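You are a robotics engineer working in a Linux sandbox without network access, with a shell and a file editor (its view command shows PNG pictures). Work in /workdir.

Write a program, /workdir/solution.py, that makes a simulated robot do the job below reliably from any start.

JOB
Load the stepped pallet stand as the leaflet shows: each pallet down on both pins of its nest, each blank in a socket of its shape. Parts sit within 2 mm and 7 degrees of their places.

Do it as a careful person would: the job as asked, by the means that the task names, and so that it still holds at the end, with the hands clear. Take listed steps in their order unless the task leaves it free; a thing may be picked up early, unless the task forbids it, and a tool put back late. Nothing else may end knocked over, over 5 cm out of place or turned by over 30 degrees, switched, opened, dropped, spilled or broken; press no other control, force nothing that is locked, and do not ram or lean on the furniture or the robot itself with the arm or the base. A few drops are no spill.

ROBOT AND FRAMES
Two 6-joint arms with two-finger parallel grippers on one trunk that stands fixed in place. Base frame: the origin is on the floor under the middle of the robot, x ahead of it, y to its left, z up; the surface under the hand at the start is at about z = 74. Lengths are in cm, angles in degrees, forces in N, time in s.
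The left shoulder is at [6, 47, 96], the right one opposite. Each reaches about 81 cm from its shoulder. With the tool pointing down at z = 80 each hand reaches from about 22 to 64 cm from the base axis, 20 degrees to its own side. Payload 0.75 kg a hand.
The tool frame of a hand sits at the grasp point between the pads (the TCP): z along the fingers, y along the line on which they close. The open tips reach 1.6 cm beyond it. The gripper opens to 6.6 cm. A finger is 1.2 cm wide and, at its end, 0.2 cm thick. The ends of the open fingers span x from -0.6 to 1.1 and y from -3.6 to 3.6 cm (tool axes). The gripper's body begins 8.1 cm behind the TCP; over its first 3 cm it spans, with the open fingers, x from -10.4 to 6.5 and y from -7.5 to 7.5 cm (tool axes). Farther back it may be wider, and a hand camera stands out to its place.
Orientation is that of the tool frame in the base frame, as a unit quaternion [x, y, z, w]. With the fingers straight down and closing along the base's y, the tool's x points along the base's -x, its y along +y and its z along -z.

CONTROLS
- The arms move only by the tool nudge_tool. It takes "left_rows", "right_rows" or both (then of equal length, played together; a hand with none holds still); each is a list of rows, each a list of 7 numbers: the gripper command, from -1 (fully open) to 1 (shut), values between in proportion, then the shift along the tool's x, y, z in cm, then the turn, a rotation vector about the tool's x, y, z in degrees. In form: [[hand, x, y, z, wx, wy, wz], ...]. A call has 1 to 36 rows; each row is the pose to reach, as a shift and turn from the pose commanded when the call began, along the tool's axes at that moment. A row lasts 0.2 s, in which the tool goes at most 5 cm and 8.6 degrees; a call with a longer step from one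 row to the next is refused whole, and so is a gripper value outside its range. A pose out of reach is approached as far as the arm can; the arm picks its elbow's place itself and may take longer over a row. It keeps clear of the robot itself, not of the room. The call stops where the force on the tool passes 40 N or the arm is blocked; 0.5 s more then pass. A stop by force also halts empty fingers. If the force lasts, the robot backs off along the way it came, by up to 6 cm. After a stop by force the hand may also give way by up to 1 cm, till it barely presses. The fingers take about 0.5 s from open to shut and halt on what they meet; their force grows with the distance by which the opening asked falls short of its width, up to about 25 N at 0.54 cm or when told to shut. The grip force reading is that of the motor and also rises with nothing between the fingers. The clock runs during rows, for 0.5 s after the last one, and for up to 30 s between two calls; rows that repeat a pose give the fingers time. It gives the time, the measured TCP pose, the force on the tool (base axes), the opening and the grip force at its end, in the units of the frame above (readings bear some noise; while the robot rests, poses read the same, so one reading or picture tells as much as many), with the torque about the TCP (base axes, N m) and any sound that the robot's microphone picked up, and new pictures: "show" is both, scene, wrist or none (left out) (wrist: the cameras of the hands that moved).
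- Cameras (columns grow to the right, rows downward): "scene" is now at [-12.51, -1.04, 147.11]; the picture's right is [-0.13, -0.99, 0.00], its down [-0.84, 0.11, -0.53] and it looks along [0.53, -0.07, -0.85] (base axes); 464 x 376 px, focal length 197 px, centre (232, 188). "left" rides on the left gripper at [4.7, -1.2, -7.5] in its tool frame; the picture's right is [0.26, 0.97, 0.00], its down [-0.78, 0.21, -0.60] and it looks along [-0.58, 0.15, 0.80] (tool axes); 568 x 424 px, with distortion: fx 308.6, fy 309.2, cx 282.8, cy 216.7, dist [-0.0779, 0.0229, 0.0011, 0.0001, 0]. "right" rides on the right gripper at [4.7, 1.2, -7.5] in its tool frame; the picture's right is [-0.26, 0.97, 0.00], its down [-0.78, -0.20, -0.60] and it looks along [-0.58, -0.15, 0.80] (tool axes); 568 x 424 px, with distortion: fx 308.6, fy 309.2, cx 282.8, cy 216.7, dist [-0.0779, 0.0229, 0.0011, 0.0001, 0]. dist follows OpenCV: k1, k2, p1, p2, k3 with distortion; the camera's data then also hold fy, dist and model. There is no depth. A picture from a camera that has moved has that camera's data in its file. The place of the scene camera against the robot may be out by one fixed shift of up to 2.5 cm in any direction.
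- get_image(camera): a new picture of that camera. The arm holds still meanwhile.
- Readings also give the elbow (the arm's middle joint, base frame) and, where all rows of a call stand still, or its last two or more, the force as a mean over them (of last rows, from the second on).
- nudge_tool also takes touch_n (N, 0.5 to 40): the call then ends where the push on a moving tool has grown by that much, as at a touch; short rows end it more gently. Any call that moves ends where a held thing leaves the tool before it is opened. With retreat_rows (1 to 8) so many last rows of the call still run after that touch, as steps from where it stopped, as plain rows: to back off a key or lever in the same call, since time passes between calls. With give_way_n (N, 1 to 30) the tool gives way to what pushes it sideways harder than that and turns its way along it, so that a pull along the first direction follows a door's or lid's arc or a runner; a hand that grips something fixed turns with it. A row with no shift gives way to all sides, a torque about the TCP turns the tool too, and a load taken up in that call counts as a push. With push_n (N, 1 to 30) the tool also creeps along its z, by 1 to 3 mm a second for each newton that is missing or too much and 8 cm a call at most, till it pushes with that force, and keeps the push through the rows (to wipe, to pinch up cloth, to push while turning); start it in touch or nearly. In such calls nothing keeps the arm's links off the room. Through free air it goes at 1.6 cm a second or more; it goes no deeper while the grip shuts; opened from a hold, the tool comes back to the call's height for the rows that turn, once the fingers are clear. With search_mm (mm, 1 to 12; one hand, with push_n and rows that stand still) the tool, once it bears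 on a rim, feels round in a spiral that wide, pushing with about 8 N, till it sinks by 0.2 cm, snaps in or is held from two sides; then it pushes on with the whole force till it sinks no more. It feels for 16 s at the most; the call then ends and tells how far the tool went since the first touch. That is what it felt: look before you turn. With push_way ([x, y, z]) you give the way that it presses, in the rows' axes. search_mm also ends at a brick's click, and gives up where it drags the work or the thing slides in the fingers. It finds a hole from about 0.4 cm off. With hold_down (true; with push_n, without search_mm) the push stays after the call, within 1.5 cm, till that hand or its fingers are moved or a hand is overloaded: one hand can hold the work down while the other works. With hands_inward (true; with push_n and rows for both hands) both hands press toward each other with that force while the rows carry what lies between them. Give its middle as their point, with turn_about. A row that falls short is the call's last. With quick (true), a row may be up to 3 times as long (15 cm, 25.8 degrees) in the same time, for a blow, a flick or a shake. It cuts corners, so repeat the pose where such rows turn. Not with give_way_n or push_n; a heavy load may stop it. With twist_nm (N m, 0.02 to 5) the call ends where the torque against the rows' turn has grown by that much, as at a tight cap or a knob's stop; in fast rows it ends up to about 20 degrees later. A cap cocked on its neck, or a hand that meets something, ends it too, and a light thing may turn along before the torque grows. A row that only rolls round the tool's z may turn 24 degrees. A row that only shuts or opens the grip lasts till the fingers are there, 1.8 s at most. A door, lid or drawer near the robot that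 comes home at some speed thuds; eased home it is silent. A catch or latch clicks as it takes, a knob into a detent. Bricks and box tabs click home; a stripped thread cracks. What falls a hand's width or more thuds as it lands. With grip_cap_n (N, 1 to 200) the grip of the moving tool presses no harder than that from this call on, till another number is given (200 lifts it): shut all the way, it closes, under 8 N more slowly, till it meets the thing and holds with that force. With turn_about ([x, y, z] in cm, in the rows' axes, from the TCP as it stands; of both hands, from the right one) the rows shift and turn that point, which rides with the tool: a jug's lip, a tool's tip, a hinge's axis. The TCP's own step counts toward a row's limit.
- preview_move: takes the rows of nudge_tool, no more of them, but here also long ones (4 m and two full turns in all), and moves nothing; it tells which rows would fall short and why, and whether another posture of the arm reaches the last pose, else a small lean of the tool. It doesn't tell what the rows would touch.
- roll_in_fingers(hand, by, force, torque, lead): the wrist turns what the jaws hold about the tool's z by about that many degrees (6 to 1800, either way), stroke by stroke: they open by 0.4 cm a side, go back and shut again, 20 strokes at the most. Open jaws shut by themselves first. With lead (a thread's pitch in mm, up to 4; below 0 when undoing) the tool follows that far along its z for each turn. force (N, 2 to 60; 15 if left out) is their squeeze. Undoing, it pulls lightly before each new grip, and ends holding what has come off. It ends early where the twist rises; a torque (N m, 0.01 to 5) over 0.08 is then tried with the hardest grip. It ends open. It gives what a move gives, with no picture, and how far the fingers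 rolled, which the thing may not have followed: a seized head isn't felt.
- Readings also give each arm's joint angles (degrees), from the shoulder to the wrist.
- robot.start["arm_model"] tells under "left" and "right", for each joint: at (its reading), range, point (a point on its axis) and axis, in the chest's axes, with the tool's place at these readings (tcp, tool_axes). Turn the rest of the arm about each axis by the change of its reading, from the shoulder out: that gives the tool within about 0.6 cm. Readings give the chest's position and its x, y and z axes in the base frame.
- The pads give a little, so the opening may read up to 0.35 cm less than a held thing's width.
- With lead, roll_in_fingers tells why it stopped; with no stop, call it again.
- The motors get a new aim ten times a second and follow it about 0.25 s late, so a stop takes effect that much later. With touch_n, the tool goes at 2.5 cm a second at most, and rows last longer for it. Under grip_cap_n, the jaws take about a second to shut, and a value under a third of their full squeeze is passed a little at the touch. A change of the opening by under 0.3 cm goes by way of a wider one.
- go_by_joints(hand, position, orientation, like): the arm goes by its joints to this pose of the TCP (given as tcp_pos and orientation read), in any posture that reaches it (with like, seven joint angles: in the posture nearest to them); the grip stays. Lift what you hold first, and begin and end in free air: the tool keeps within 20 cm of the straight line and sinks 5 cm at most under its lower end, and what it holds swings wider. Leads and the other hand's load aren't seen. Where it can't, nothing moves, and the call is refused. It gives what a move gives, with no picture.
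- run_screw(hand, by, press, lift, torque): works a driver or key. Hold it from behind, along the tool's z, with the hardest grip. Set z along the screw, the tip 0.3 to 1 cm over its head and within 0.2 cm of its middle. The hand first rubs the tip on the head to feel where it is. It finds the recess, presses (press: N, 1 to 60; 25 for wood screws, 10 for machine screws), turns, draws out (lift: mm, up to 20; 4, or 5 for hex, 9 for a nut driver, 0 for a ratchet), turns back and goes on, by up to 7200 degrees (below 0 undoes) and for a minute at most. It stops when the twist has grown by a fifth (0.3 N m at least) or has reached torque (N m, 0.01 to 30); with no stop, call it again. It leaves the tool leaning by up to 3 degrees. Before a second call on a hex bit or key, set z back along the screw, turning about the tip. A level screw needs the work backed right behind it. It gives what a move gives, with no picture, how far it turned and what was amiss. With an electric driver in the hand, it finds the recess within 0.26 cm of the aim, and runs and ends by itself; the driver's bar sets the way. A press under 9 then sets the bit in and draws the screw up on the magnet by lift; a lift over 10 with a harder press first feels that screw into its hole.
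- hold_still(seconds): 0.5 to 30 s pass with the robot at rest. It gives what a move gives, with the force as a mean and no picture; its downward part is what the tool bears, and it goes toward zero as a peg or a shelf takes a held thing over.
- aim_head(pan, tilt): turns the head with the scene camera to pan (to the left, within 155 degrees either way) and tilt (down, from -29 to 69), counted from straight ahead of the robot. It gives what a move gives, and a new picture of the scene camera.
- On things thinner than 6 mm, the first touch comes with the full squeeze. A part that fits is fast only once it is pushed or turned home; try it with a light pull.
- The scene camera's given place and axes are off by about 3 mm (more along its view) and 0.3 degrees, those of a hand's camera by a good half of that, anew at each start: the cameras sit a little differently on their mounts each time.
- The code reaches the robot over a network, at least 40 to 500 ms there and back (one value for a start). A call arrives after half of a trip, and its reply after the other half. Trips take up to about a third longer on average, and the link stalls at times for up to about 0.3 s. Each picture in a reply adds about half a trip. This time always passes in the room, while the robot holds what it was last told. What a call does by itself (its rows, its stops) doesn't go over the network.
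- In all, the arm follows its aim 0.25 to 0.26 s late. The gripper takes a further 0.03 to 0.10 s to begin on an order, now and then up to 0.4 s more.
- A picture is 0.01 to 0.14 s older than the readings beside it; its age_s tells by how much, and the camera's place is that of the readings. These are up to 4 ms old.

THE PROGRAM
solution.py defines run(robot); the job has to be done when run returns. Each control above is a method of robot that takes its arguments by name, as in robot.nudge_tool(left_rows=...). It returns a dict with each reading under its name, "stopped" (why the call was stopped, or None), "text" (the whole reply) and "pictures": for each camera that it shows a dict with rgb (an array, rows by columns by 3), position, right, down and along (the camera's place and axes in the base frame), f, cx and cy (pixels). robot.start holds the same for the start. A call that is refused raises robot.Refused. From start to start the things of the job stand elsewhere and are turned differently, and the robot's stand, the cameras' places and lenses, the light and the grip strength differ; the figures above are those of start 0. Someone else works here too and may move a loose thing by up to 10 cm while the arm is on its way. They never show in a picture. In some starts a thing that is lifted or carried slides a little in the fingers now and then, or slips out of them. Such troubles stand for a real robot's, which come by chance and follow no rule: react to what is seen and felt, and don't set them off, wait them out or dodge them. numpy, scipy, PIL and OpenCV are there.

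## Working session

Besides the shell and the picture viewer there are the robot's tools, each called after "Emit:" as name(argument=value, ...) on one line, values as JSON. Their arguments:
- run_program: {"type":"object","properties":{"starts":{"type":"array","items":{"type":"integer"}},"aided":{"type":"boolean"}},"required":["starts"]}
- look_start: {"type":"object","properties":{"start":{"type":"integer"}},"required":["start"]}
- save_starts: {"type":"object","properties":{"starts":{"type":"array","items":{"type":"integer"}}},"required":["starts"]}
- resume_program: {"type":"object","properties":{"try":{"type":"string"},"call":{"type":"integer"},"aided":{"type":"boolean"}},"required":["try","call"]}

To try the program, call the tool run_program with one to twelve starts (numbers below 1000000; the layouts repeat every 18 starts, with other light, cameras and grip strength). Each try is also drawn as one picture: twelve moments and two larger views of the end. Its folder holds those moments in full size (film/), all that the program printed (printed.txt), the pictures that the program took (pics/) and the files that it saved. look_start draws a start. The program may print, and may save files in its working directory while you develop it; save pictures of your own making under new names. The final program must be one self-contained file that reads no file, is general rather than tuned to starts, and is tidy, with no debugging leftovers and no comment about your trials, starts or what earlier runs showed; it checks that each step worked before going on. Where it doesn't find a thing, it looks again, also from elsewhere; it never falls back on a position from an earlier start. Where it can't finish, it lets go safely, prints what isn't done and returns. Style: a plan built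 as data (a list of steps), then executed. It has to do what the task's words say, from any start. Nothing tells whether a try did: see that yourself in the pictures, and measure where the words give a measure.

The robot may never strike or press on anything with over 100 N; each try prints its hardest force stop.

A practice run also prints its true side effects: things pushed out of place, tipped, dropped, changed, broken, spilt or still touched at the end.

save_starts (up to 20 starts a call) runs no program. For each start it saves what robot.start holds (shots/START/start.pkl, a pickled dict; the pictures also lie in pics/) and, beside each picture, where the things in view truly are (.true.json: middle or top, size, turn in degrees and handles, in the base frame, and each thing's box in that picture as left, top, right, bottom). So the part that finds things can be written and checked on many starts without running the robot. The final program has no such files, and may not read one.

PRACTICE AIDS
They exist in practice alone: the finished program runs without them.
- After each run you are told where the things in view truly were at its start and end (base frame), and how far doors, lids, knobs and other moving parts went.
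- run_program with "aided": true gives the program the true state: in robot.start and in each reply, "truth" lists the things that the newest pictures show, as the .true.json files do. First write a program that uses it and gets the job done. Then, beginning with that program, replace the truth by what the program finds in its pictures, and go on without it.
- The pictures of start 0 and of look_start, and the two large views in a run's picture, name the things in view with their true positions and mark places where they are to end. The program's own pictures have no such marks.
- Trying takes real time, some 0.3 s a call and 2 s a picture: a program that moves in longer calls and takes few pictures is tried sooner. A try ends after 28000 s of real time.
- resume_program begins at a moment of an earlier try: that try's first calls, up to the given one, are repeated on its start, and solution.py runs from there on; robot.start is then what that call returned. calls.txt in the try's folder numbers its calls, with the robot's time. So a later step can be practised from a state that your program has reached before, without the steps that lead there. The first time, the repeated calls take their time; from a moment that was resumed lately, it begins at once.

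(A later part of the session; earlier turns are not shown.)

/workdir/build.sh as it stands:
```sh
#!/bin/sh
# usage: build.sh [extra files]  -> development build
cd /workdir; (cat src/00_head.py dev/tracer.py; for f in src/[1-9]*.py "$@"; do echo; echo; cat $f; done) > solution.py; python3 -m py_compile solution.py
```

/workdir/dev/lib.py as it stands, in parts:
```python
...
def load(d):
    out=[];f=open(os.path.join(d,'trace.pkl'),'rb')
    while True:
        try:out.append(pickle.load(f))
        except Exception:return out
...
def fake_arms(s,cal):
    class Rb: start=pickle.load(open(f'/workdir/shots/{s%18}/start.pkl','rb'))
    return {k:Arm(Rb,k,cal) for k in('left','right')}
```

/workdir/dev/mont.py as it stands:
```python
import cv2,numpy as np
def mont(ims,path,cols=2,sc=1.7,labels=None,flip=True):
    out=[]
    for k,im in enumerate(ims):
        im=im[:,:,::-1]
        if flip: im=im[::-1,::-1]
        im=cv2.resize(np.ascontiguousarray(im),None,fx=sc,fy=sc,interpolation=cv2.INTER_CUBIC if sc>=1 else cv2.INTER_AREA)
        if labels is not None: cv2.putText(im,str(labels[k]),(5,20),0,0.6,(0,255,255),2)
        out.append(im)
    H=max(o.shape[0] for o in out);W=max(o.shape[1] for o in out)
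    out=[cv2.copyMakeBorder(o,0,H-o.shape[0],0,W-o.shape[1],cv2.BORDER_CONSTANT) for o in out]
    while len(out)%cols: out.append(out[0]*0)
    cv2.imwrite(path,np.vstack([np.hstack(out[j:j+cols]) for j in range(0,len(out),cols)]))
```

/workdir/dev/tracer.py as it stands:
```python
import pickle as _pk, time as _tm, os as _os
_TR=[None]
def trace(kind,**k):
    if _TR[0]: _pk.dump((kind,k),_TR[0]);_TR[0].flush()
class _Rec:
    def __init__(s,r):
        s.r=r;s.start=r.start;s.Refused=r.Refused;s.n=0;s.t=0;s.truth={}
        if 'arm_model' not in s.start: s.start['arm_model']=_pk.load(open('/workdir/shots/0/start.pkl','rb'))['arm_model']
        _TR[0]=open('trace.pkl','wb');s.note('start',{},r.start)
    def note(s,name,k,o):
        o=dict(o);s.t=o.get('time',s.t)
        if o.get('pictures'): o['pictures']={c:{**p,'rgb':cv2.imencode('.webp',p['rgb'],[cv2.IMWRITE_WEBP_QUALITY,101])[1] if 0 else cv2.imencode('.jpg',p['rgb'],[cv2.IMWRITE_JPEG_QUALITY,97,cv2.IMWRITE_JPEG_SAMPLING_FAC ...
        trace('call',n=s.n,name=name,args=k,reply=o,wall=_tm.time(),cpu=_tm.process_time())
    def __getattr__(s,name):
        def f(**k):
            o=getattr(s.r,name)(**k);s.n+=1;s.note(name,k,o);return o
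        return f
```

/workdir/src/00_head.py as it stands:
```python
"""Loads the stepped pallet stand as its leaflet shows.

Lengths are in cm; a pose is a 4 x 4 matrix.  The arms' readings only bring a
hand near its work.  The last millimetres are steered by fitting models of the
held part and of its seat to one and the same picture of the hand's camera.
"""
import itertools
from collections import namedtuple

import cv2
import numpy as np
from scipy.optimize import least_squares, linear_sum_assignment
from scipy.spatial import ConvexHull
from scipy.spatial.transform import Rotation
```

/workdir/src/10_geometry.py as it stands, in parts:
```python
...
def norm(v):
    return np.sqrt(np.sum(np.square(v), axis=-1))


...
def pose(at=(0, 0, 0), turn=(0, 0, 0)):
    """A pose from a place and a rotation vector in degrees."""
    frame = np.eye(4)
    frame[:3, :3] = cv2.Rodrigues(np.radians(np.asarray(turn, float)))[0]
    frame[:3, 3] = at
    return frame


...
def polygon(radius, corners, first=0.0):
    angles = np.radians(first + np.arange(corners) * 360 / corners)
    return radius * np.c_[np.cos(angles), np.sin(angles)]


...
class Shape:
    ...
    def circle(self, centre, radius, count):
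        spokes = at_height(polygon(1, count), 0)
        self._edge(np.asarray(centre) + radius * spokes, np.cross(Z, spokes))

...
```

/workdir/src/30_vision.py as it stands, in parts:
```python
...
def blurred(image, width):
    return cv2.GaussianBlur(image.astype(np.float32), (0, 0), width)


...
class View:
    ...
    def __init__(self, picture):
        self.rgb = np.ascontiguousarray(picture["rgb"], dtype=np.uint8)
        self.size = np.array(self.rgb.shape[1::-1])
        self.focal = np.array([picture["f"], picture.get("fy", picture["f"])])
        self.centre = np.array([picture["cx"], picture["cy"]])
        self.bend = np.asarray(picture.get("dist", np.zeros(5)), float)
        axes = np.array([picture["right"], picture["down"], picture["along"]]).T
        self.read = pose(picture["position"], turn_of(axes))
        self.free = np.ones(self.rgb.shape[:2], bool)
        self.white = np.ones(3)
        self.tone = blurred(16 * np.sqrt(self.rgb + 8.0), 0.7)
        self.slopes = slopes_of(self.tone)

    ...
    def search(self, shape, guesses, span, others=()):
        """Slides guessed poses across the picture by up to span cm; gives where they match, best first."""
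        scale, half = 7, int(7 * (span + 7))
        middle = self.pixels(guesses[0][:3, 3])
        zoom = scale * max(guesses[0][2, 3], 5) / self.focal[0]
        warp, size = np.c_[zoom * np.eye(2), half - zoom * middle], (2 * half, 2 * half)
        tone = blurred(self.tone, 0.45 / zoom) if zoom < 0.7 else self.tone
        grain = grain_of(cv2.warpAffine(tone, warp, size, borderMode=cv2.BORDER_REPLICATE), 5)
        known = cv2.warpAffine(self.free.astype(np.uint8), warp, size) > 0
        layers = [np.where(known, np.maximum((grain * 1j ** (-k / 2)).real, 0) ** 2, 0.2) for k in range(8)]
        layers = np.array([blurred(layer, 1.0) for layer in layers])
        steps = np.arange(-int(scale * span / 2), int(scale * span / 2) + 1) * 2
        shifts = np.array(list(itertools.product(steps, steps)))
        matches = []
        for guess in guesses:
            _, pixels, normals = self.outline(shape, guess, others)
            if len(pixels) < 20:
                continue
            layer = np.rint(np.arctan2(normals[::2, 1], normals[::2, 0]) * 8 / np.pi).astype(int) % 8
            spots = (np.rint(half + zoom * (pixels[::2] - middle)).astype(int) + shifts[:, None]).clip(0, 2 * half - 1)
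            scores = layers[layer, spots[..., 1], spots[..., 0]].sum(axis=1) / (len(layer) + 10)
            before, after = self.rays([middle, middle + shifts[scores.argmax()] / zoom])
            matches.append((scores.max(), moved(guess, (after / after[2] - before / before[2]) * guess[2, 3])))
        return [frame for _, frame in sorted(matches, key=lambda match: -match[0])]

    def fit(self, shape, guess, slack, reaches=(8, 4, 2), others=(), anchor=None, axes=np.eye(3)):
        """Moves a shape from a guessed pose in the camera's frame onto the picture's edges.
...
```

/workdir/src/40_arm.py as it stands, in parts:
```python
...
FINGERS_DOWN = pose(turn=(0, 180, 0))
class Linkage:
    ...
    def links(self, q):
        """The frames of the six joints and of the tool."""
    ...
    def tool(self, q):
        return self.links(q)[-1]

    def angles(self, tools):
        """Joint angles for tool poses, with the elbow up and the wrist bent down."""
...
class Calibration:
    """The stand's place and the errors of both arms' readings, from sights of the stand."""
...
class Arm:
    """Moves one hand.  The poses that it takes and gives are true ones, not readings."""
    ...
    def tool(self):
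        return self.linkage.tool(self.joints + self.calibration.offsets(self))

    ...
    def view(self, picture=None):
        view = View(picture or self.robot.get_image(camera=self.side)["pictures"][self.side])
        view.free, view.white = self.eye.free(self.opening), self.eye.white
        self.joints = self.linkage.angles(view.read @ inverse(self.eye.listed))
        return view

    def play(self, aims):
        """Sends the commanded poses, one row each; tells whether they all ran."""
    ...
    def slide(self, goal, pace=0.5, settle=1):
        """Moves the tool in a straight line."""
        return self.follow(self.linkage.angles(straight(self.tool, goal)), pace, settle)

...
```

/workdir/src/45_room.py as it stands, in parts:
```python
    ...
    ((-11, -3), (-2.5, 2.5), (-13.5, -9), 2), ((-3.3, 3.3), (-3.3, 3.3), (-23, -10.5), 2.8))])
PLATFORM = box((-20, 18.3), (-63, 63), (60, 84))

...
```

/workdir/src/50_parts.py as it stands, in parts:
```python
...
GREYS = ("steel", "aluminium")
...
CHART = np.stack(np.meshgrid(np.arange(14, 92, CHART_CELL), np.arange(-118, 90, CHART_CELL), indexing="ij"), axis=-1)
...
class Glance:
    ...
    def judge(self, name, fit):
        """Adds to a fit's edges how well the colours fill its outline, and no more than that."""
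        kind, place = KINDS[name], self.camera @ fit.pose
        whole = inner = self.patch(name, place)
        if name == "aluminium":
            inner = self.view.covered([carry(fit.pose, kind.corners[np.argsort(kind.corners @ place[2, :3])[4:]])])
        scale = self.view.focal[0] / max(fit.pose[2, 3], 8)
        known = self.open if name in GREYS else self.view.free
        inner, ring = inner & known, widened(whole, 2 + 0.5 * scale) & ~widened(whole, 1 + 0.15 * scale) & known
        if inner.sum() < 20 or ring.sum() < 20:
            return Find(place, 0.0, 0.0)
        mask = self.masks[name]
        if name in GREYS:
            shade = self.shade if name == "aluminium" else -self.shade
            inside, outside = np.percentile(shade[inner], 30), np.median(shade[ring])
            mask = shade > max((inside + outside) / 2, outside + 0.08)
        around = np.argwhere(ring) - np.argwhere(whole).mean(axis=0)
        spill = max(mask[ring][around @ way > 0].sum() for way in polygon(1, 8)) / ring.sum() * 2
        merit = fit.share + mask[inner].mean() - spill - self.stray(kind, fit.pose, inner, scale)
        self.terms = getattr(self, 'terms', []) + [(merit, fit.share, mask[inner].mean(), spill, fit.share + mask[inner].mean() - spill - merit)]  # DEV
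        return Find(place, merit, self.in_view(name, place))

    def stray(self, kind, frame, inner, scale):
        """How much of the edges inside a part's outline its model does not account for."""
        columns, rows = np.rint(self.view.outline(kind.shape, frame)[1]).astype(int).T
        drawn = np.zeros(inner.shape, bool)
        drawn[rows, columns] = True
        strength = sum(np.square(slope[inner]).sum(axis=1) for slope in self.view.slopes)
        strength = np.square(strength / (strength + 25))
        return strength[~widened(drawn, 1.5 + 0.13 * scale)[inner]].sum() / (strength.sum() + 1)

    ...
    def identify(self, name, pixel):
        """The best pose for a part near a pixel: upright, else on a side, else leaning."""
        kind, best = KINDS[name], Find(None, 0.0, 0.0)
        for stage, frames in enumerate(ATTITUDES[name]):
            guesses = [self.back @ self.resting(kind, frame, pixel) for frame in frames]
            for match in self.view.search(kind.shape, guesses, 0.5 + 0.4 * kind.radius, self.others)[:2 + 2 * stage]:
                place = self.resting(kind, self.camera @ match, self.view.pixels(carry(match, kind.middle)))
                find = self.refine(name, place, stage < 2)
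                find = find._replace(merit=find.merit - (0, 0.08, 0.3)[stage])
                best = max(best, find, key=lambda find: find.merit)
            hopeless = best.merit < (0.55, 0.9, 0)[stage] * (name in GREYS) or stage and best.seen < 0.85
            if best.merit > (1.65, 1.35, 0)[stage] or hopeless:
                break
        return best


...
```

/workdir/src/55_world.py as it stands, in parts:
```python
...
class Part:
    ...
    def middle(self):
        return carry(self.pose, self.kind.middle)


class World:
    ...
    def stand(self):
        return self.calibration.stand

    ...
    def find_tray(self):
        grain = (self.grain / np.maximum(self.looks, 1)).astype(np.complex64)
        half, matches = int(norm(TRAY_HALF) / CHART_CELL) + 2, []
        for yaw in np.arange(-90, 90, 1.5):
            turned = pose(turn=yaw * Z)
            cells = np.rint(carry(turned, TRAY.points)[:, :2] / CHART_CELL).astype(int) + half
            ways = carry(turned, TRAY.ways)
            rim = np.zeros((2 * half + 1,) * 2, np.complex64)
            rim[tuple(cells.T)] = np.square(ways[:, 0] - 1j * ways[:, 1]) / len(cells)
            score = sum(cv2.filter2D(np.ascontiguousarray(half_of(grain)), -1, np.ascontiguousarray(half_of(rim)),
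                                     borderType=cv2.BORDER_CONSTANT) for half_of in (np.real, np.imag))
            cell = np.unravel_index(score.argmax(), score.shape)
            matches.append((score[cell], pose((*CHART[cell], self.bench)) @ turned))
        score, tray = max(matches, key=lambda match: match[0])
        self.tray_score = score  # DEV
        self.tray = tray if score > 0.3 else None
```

View /workdir/pics/m.png

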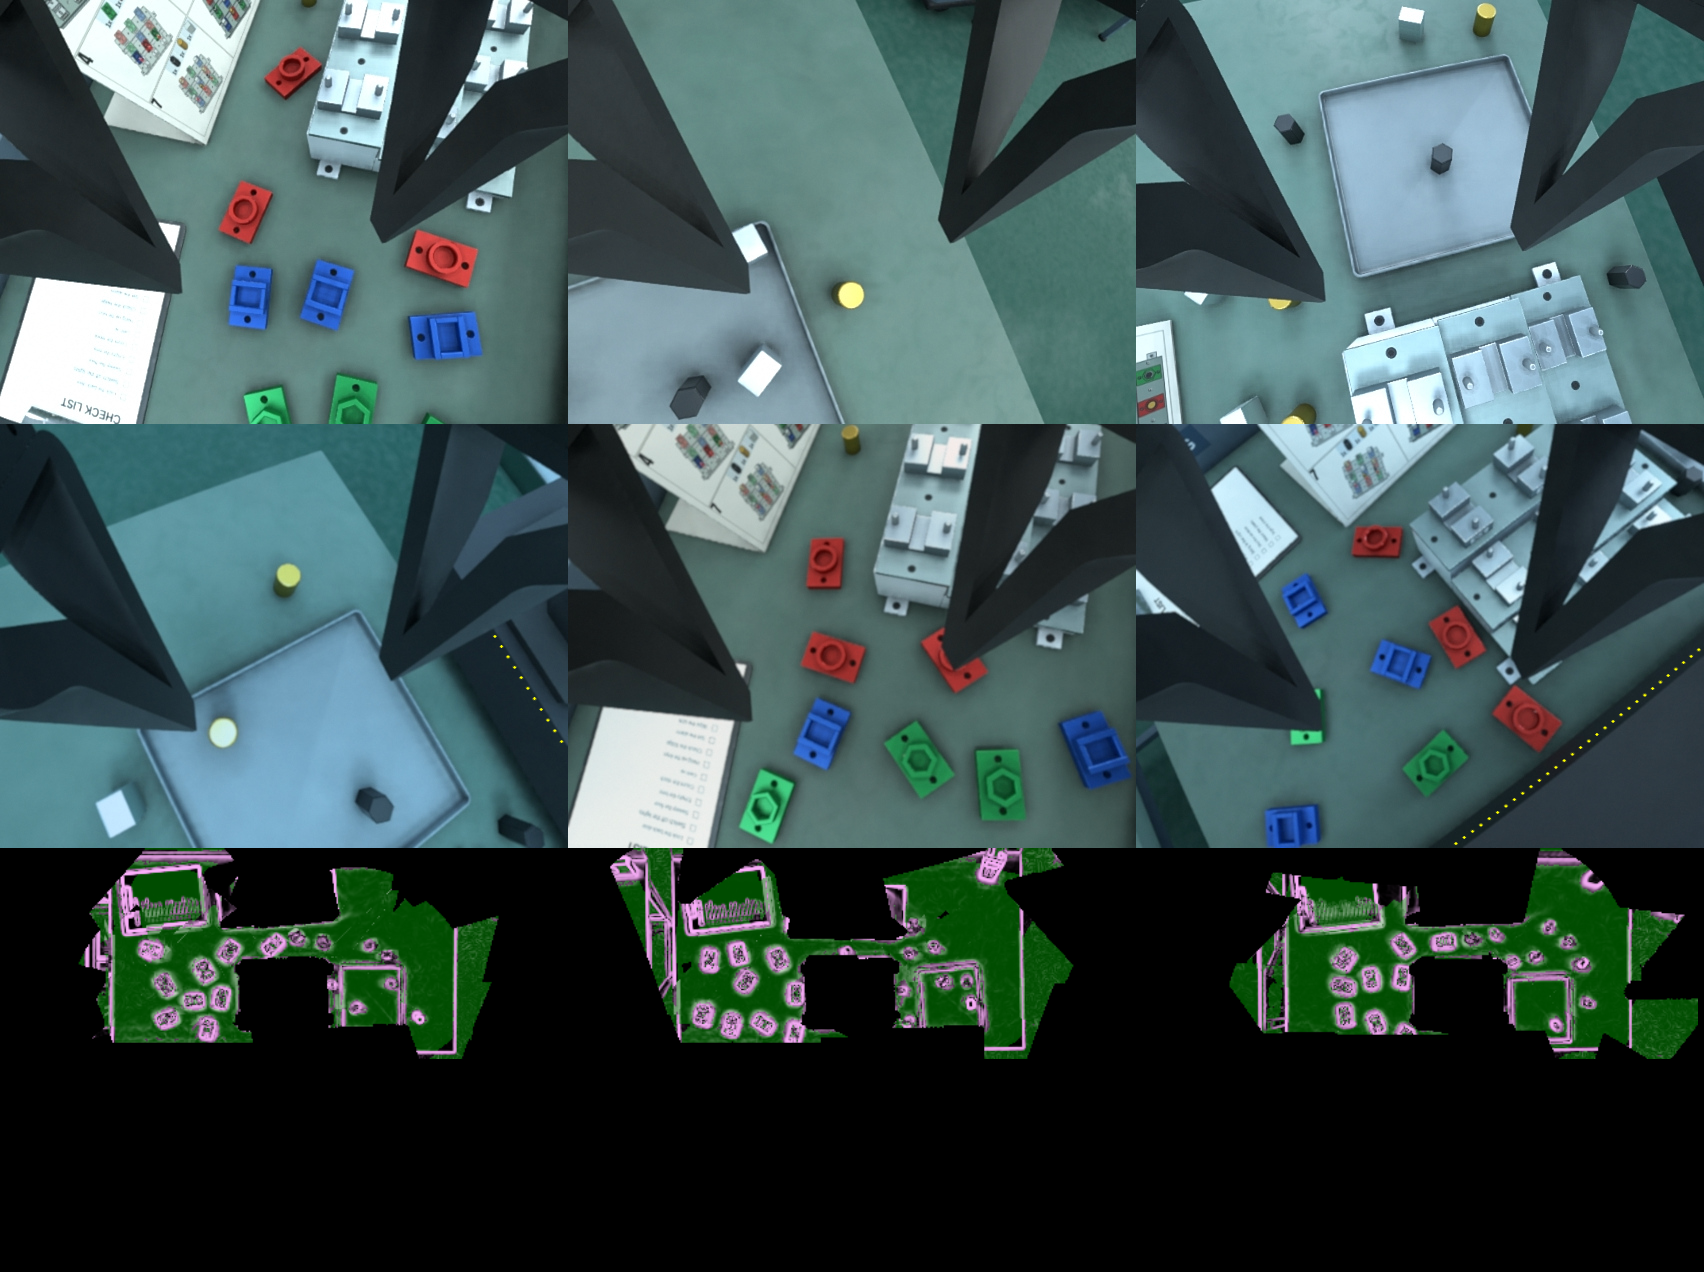

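```bash
cd /workdir; python3 - <<'E'
s=open('src/30_vision.py').read()
s=s.replace('''        self.tone = blurred(16 * np.sqrt(self.rgb + 8.0), 0.7)
''','''        tone = 16 * np.sqrt(self.rgb + 8.0)
        tint = tone - tone.mean(axis=2, keepdims=True)
        self.tone = blurred(tone + 2 * tint / np.sqrt(1 + np.square(norm(tint) / 25))[..., None], 0.7)
''').replace("borderMode=cv2.BORDER_REPLICATE), 5)","borderMode=cv2.BORDER_REPLICATE), 3)")
open('src/30_vision.py','w').write(s)
s=open('src/45_room.py').read()
s=s.replace("(60, 84))","(76, 84))")
open('src/45_room.py','w').write(s)
s=open('src/50_parts.py').read()
a=s.index("        mask = self.masks[name]\n");b=s.index("        self.terms")
s=s[:a]+'''        inside, outside = self.tell_apart(name, inner, ring)
        around = np.argwhere(ring) - np.argwhere(whole).mean(axis=0)
        spill = 2 * max(np.mean(outside & (around @ way > 0)) for way in polygon(1, 8))
        merit = fit.share + inside.mean() - spill - self.stray(kind, fit.pose, inner, scale)
'''+s[b:]
s=s.replace("mask[inner].mean()","inside.mean()")
s=s.replace('''    def stray(self''','''    def tell_apart(self, name, inner, ring):
        """Which pixels within an outline, and which around it, look like the part."""
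        if name not in GREYS:
            glare = (self.shade[inner] > 0.3) & (name == "brass") & (self.masks[name][inner].mean() > 0.15)
            return self.masks[name][inner] | glare, self.masks[name][ring]
        brighter = np.mean(self.shade[inner]) - np.median(self.shade[ring])
        plausible = brighter > 0.15 if name == "aluminium" else brighter < -0.03 and self.shade[inner].mean() < -0.2
        inside, outside = self.view.tone[inner], self.view.tone[ring]
        swatches = [np.array([band.mean(axis=0) for band in np.array_split(tones[tones.sum(axis=1).argsort()], 3)])
                    for tones in (inside, outside)]
        own, other = (norm(np.vstack([inside, outside])[:, None] - swatch).min(axis=1) for swatch in swatches)
        return np.split((own + 2 < other) & plausible, [len(inside)])

    def stray(self''')
s=s.replace("(0.55, 0.9, 0)[stage] * (name in GREYS) or stage and best.seen < 0.85","(-1, 0.9, 0)[stage] * (name in GREYS) or stage and best.seen < 0.85")
s=s.replace("            hopeless = best.merit < (-1, 0.9, 0)[stage] * (name in GREYS) or stage and best.seen < 0.85\n","            hopeless = stage > 0 and (best.seen < 0.85 or name in GREYS and best.merit < 1)\n")
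open('src/50_parts.py','w').write(s)
s=open('src/55_world.py').read()
s=s.replace('''            cell = np.unravel_index(score.argmax(), score.shape)''','''            score = blurred(score, 1) * (norm(CHART - blanks) < 30)
            cell = np.unravel_index(score.argmax(), score.shape)''')
s=s.replace('''        half, matches = int(''','''        blanks = np.median([part.middle[:2] for part in self.parts if part.kind.is_blank] + [self.stand[:2, 3]], axis=0)
        half, matches = int(''')
open('src/55_world.py','w').write(s)
E
python3 dev/t.py | grep steel
```

```text
0 steel [25.0, -48.6, 75.7]: 5 1 [1.66 0.76 0.94 0.   0.05] 1.0; 
2 steel [20.9, -30.8, 75.7]: 8 1 [1.58 0.74 0.99 0.   0.15] 0.84; 
3 steel [36.3, -48.3, 75.7]: 5 1 [1.38 0.63 0.85 0.   0.1 ] 1.0; 12 1 [1.41 0.57 0.9  0.   0.06] 1.0; 
3 steel [22.3, -47.6, 75.7]: 7 1 [1.36 0.7  0.79 0.   0.13] 1.0; 12 1 [1.48 0.59 0.95 0.   0.07] 1.0; 
4 steel [32.9, -49.2, 75.7]: 5 1 [0.96 0.32 0.85 0.08 0.14] 1.0; 8 1 [0.92 0.39 0.77 0.11 0.12] 0.46; 
5 steel [47.6, -56.2, 76.1]: 5 1 [1.28 0.78 0.88 0.33 0.05] 1.0; 7 1 [1.34 0.57 0.97 0.17 0.04] 1.0; 9 1 [0.92 0.49 0.81 0.29 0.09] 1.0; 10 1 [1.   0.64 0.72 0.33 0.03] 1.0; 
6 steel [43.1, -46.6, 75.1]: 5 1 [1.56 0.64 0.98 0.03 0.03] 1.0; 8 1 [0.24 0.39 0.   0.   0.15] 1.0; 
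8 steel [33.1, -68.7, 76.1]: 5 1 [1.37 0.63 0.99 0.04 0.21] 1.0; 10 1 [1.62 0.76 0.95 0.08 0.01] 0.65; 
8 steel [47.2, -86.1, 75.7]: 5 1 [1.07 0.62 0.79 0.18 0.15] 1.0; 8 1 [1.18 0.7  0.8  0.22 0.1 ] 1.0; 11 1 [1.27 0.71 0.85 0.22 0.08] 1.0; 
9 steel [52.8, -14.1, 75.7]: 8 1 [1.55 0.73 0.89 0.04 0.03] 1.0; 
10 steel [49.1, -50.1, 75.1]: 4 1 [1.54 0.71 0.96 0.1  0.03] 1.0; 5 1 [1.53 0.71 0.89 0.   0.06] 1.0; 7 1 [1.58 0.71 0.93 0.05 0.01] 1.0; 8 1 [1.63 0.81 0.93 0.06 0.04] 0.83; 
11 steel [54.4, -47.6, 75.7]: 4 none; 5 0 [1.13 0.48 0.8  0.   0.15] 1.0; 7 1 [1.1  0.39 0.81 0.01 0.1 ] 0.99; 10 0 [0.96 0.36 0.73 0.11 0.01] 0.74; 
13 steel [31.7, -84.2, 75.7]: 5 1 [1.59 0.78 0.86 0.   0.05] 1.0; 7 1 [1.58 0.78 0.87 0.02 0.04] 1.0; 11 1 [1.42 0.7  0.85 0.08 0.05] 1.0; 
16 steel [53.7, -40.6, 75.7]: 5 1 [1.62 0.77 0.94 0.05 0.05] 1.0; 6 1 [1.72 0.86 0.89 0.   0.03] 1.0; 12 0 [0.96 0.25 0.83 0.02 0.1 ] 1.0; 
```

View /workdir/pics/m.png

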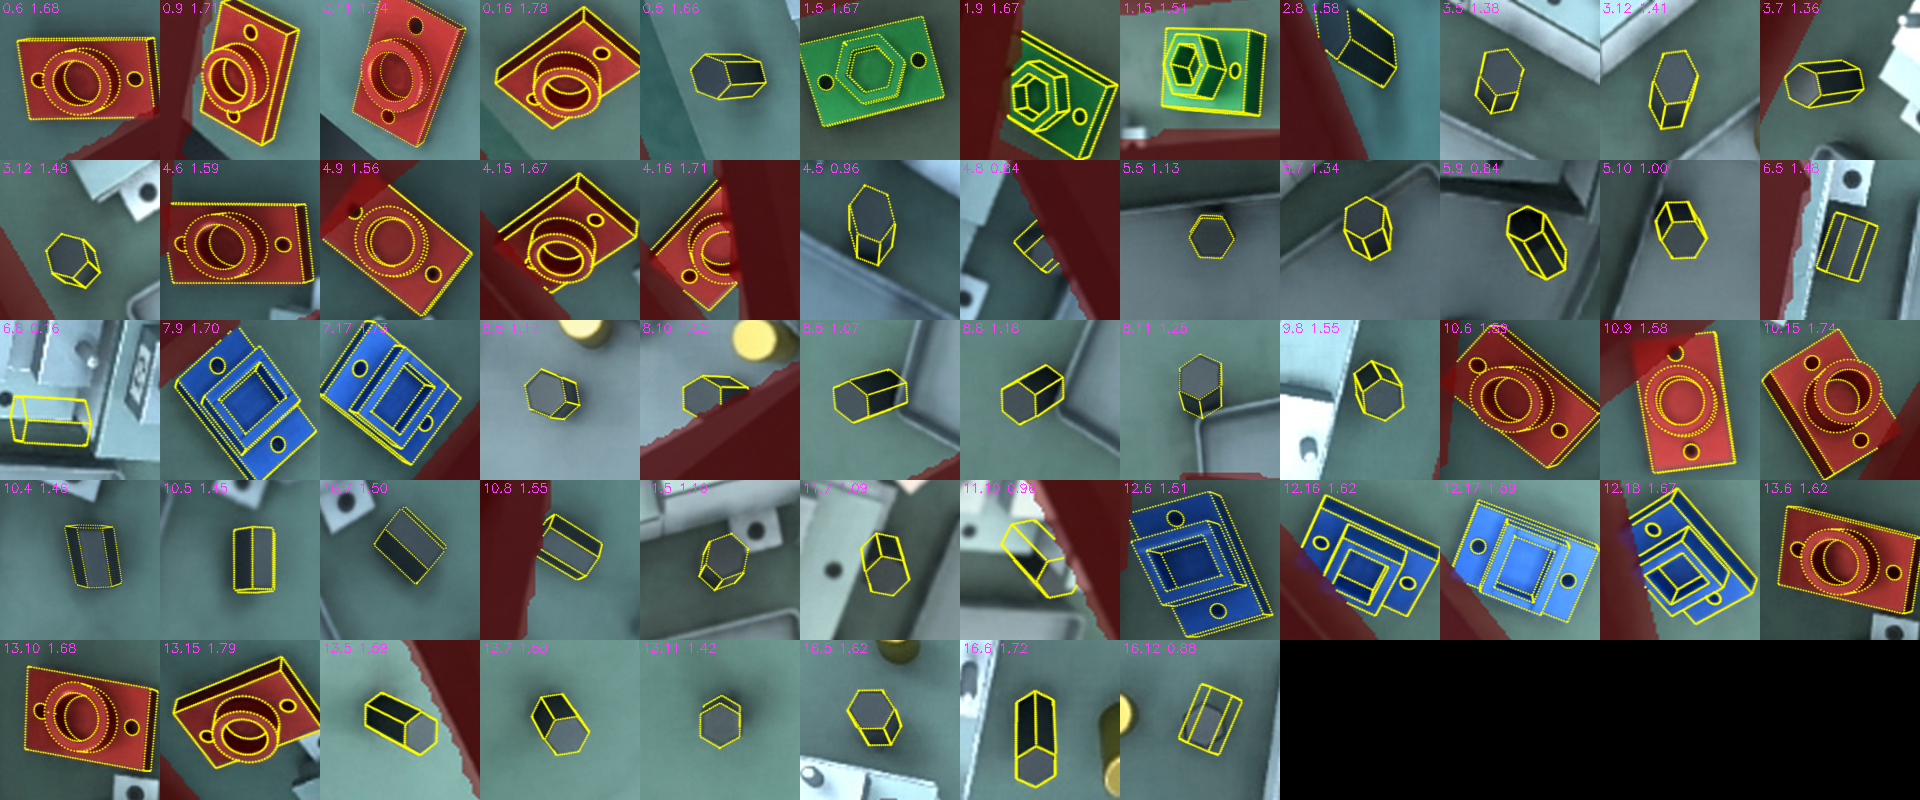

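```bash
cd /workdir; cat > dev/t2.py <<'E'
from lib import *
DB=pickle.load(open('dev/db.pkl','rb'))
lk=fake_arms(0,Calibration(74))['right'].linkage
rows=[]
for s,d in DB.items():
    M=[m for m in d['moves'] if m['side']=='right'];need=np.array([m['goal']+m['lead']-m['joints'] for m in M]);way=np.array([m['way'] for m in M])
    if s<9: print(s,' '.join('%5.2f/%5.2f'%(need[way[:,j]<0,j].mean(),need[way[:,j]>0,j].mean()) for j in range(6)),'sd',np.array([np.r_[need[way[:,j]<0,j]-need[way[:,j]<0,j].mean(),need[way[:,j]>0,j]-need[way[:,j]>0,j].mean()].std() for j in range(6)]))
    for m,n,w in zip(M,need,way): rows.append((s,m['goal'],n,np.sign(w)))
S=np.array([r[0] for r in rows]);Q,N,W=[np.array([r[k] for r in rows]) for k in(1,2,3)]
F=lk.links(Q);P=np.array([f[:,:3,3] for f in F])
for j,k in enumerate((2,1,1,2,1,2)):
    ax=F[j][:,:3,k];tq=[(np.cross(P[m]-P[j],-Z)*ax).sum(1) for m in(2,4,6) if m>j]
    A=np.c_[np.eye(18)[S]*W[:,j:j+1],np.ones(len(S)),np.array(tq).T];x=np.linalg.lstsq(A,N[:,j],rcond=1e-6)[0];print(j,'fric',x[:18].mean().round(2),x[:18].std().round(2),'const',x[18].round(2),'grav',100*x[19:],'res',(A@x-N[:,j]).std().round(3))
    A=np.c_[A,np.eye(18)[S]];x=np.linalg.lstsq(A,N[:,j],rcond=1e-6)[0];print('    per-start const res',(A@x-N[:,j]).std().round(3))
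E
python3 dev/t2.py
```

```text
0 -0.00/ 0.12 -1.02/-0.22  0.07/ 0.27 -0.39/-0.27 -0.55/-0.17 -0.01/ 0.24 sd [0.15 0.35 0.42 0.37 0.31 0.29]
1  0.09/ 0.17 -0.44/ 0.15 -0.42/ 0.28 -0.41/ 0.02 -0.27/ 0.01  0.32/ 0.11 sd [0.19 0.2  0.3  0.74 0.24 0.35]
2  0.20/ 0.09 -0.91/ 0.21 -0.46/ 0.09 -0.28/-0.85 -0.41/ 0.16  0.21/ 0.40 sd [0.2  0.38 0.4  0.55 0.34 0.47]
3  0.08/ 0.28 -1.20/-0.08 -0.14/ 0.26 -0.57/-0.37 -0.47/-0.06  0.19/ 0.15 sd [0.22 0.38 0.7  0.49 0.28 0.44]
4  0.31/ 0.34 -0.99/ 0.18 -0.30/-0.12 -0.89/-0.17 -0.36/-0.12  0.31/ 0.29 sd [0.32 0.47 0.54 0.6  0.32 0.66]
5  0.05/ 0.00 -0.91/-0.08 -0.03/ 0.23 -0.17/ 0.05 -0.59/-0.06 -0.23/ 0.11 sd [0.14 0.49 0.39 0.61 0.32 0.32]
6  0.04/ 0.05 -0.51/ 0.11 -0.41/-0.14 -0.79/-0.04 -0.01/ 0.23 -0.26/ 0.36 sd [0.25 0.35 0.72 0.58 0.37 0.46]
7  0.16/ 0.21 -0.62/ 0.14 -0.19/-0.04 -0.76/-0.62 -0.49/ 0.23  0.14/ 0.51 sd [0.22 0.43 0.5  0.71 0.28 0.46]
8 -0.04/ 0.05 -0.96/-0.12  0.02/ 0.34 -0.84/-0.21 -0.28/-0.13  0.10/ 0.24 sd [0.12 0.35 0.59 0.44 0.5  0.32]
0 fric 0.01 0.08 const 0.14 grav [0. 0. 0.] res 0.252
    per-start const res 0.216
1 fric 0.67 0.1 const 0.85 grav [-0.62 -2.95  0.02] res 0.325
    per-start const res 0.301
2 fric 0.19 0.09 const 0.82 grav [-4.22  0.92] res 0.517
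    per-start const res 0.482
3 fric 0.06 0.18 const -0.56 grav [-0.   -3.06] res 0.637
    per-start const res 0.538
4 fric 0.18 0.1 const -0.05 grav [-1.34] res 0.334
    per-start const res 0.294
5 fric 0.11 0.11 const 0.19 grav [0.] res 0.465
    per-start const res 0.427
```

```bash
cd /workdir; cat > dev/exp5.py <<'E'
def run(robot):
    robot=_Rec(robot);cal=Calibration(74.);a=Arm(robot,'right',cal);rng=np.random.default_rng(1)
    for T in (pose((42,-28,92))@FINGERS_DOWN,pose((52,-14,94),(0,-30,0))@FINGERS_DOWN):
        a.slide(T,.8,2);q0=a.linkage.angles(a.aim);q=q0.copy();d=np.ones(6)
        for k in range(55):
            d=np.where(rng.random(6)<.25,-d,d);d=np.where(abs(q-q0)>1.5,np.sign(q0-q),d)
            if k%6!=5: q=q+d*rng.uniform(0.02,1,6)*(.3,.7,.6,.4,.45,.3)
            a.play(np.array([a.linkage.tool(q)]*2))
            trace('f',cmd=q,joints=a.joints,read=a.reply['right_joint angles'],force=a.reply['right_wrist_force'],k=k)
E
./build.sh dev/exp5.py
```

```text
(no output)
```

Emit:
run_program(starts=[0,3])

```text
start 0: the program ran to its end; ended at 149 s after 112 calls; force stops 0; side effects: none; picture: runs/009_start0/film.png
truly, at the start (base frame, cm): blue pallet middle [28.8, -2.8, 75.2], turned -103.0 degrees; small aluminium block middle [68.4, -58.8, 75.7], turned 47.0 degrees; red pallet middle [26.7, -13.5, 75.2], turned -78.0 degrees; round brass blank middle [60.7, -56.0, 75.7], turned 29.0 degrees; green pallet middle [30.7, 10.7, 75.2], turned -89.0 degrees; hexagon steel blank middle [57.4, -74.6, 75.7], turned 29.0 degrees; green pallet middle [42.5, 16.5, 75.2], turned -153.0 degrees; hexagon steel blank middle [41.2, -66.5, 76.1], turned -78.0 degrees; blue pallet middle [43.0, 2.3, 75.2], turned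 -72.0 degrees; small aluminium block middle [39.8, -86.0, 75.7], turned 153.0 degrees; red pallet middle [44.0, -12.0, 75.2], turned 144.0 degrees; round brass blank middle [61.6, -43.8, 75.7], turned 109.0 degrees; red pallet middle [65.3, -30.2, 75.2], turned -15.0 degrees; round brass blank middle [30.1, -84.6, 75.7], turned 149.0 degrees; green pallet middle [53.2, 7.2, 75.2], turned -107.0 degrees; hexagon steel blank middle [25.0, -48.6, 75.7], turned 175.0 degrees
truly, at the end (base frame, cm): blue pallet middle [28.8, -2.8, 75.2], turned -103.0 degrees; small aluminium block middle [68.4, -58.8, 75.7], turned 47.0 degrees; red pallet middle [26.7, -13.5, 75.2], turned -78.0 degrees; round brass blank middle [60.7, -56.0, 75.7], turned 29.0 degrees; green pallet middle [30.7, 10.7, 75.2], turned -89.0 degrees; hexagon steel blank middle [57.4, -74.6, 75.7], turned 29.0 degrees; green pallet middle [42.5, 16.5, 75.2], turned -153.0 degrees; hexagon steel blank middle [41.2, -66.5, 76.1], turned -78.0 degrees; blue pallet middle [43.0, 2.3, 75.2], turned -72.0 degrees; small aluminium block middle [39.8, -86.0, 75.7], turned 153.0 degrees; red pallet middle [44.0, -12.0, 75.2], turned 144.0 degrees; round brass blank middle [61.6, -43.8, 75.7], turned 109.0 degrees; red pallet middle [65.3, -30.2, 75.2], turned -15.0 degrees; round brass blank middle [30.1, -84.6, 75.7], turned 149.0 degrees; green pallet middle [53.2, 7.2, 75.2], turned -107.0 degrees; hexagon steel blank middle [25.0, -48.6, 75.7], turned 175.0 degrees

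start 3: the program ran to its end; ended at 114 s after 112 calls; force stops 0; side effects: none; picture: runs/009_start3/film.png
truly, at the start (base frame, cm): blue pallet middle [29.5, 2.5, 75.2], turned -70.0 degrees; small aluminium block middle [36.1, -69.0, 76.1], turned 119.0 degrees; red pallet middle [31.4, -5.9, 75.2], turned -95.0 degrees; round brass blank middle [56.7, -41.0, 75.7], turned 129.0 degrees; green pallet middle [26.6, 14.3, 75.2], turned -105.0 degrees; hexagon steel blank middle [36.4, -63.3, 76.1], turned 44.0 degrees; green pallet middle [37.4, 13.4, 75.2], turned -175.0 degrees; hexagon steel blank middle [36.3, -48.3, 75.7], turned -119.0 degrees; blue pallet middle [43.3, 1.6, 75.2], turned 178.0 degrees; small aluminium block middle [58.5, -48.4, 75.7], turned -13.0 degrees; red pallet middle [55.6, -27.1, 75.2], turned 147.0 degrees; round brass blank middle [41.0, -52.8, 76.1], turned 2.0 degrees; red pallet middle [56.1, -5.6, 75.2], turned 172.0 degrees; round brass blank middle [38.8, -78.6, 75.7], turned -116.0 degrees; green pallet middle [45.9, 17.5, 75.2], turned -150.0 degrees; hexagon steel blank middle [22.3, -47.6, 75.7], turned -75.0 degrees
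truly, at the end (base frame, cm): blue pallet middle [29.5, 2.5, 75.2], turned -70.0 degrees; small aluminium block middle [36.1, -69.0, 76.1], turned 119.0 degrees; red pallet middle [31.4, -5.9, 75.2], turned -95.0 degrees; round brass blank middle [56.7, -41.0, 75.7], turned 129.0 degrees; green pallet middle [26.6, 14.3, 75.2], turned -105.0 degrees; hexagon steel blank middle [36.4, -63.3, 76.1], turned 44.0 degrees; green pallet middle [37.4, 13.4, 75.2], turned -175.0 degrees; hexagon steel blank middle [36.3, -48.3, 75.7], turned -119.0 degrees; blue pallet middle [43.3, 1.6, 75.2], turned 178.0 degrees; small aluminium block middle [58.5, -48.4, 75.7], turned -13.0 degrees; red pallet middle [55.6, -27.1, 75.2], turned 147.0 degrees; round brass blank middle [41.0, -52.8, 76.1], turned 2.0 degrees; red pallet middle [56.1, -5.6, 75.2], turned 172.0 degrees; green pallet middle [45.9, 17.5, 75.2], turned -150.0 degrees; hexagon steel blank middle [22.3, -47.6, 75.7], turned -75.0 degrees; blue pallet middle [52.3, 4.5, 75.2], turned 10.0 degrees
```

```bash
cd /workdir; cat > dev/t2.py <<'E'
from lib import *
ims=[]
for d in sorted(glob.glob('runs/009*')):
    F=[k for t,k in load(d) if t=='f']
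    for h in(F[:55],F[55:]):
        C=np.array([k['cmd'] for k in h]);J=np.array([k['joints'] for k in h]);Rd=np.delete(np.array([k['read'] for k in h]),2,1)
        print((J-Rd).std(0),np.abs(np.diff(J,axis=0)[4::6]).mean(0),Rd[3])
        for j in range(6):
            im=np.full((300,300,3),255,np.uint8);im[::37,:]=220;im[:,::37]=220
            P=np.c_[150+74*(C[:,j]-C[:,j].mean()),150-74*(J[:,j]-J[:,j].mean())].astype(np.int32);cv2.polylines(im,[P],False,(0,0,200),1,cv2.LINE_AA)
            for p in P: cv2.circle(im,tuple(p),2,(200,0,0),-1)
            ims.append(im)
mont(ims,'pics/m.png',6,1,flip=False)
E
python3 dev/t2.py
```

```text
[0.04 0.04 0.05 0.05 0.06 0.07] [0.02 0.03 0.06 0.02 0.06 0.04] [28.  14.8 98.1  0.3 67.3 28.5]
[0.03 0.05 0.08 0.07 0.08 0.08] [0.02 0.03 0.06 0.04 0.07 0.06] [ 43.   29.7  75.8 -24.1  54.2  52.8]
[0.04 0.04 0.04 0.05 0.06 0.06] [0.02 0.01 0.05 0.01 0.04 0.03] [27.8 14.9 97.9  0.3 67.3 28.5]
[0.03 0.05 0.07 0.05 0.08 0.08] [0.02 0.03 0.06 0.05 0.07 0.06] [ 42.8  29.2  76.5 -23.8  53.8  52.8]
```

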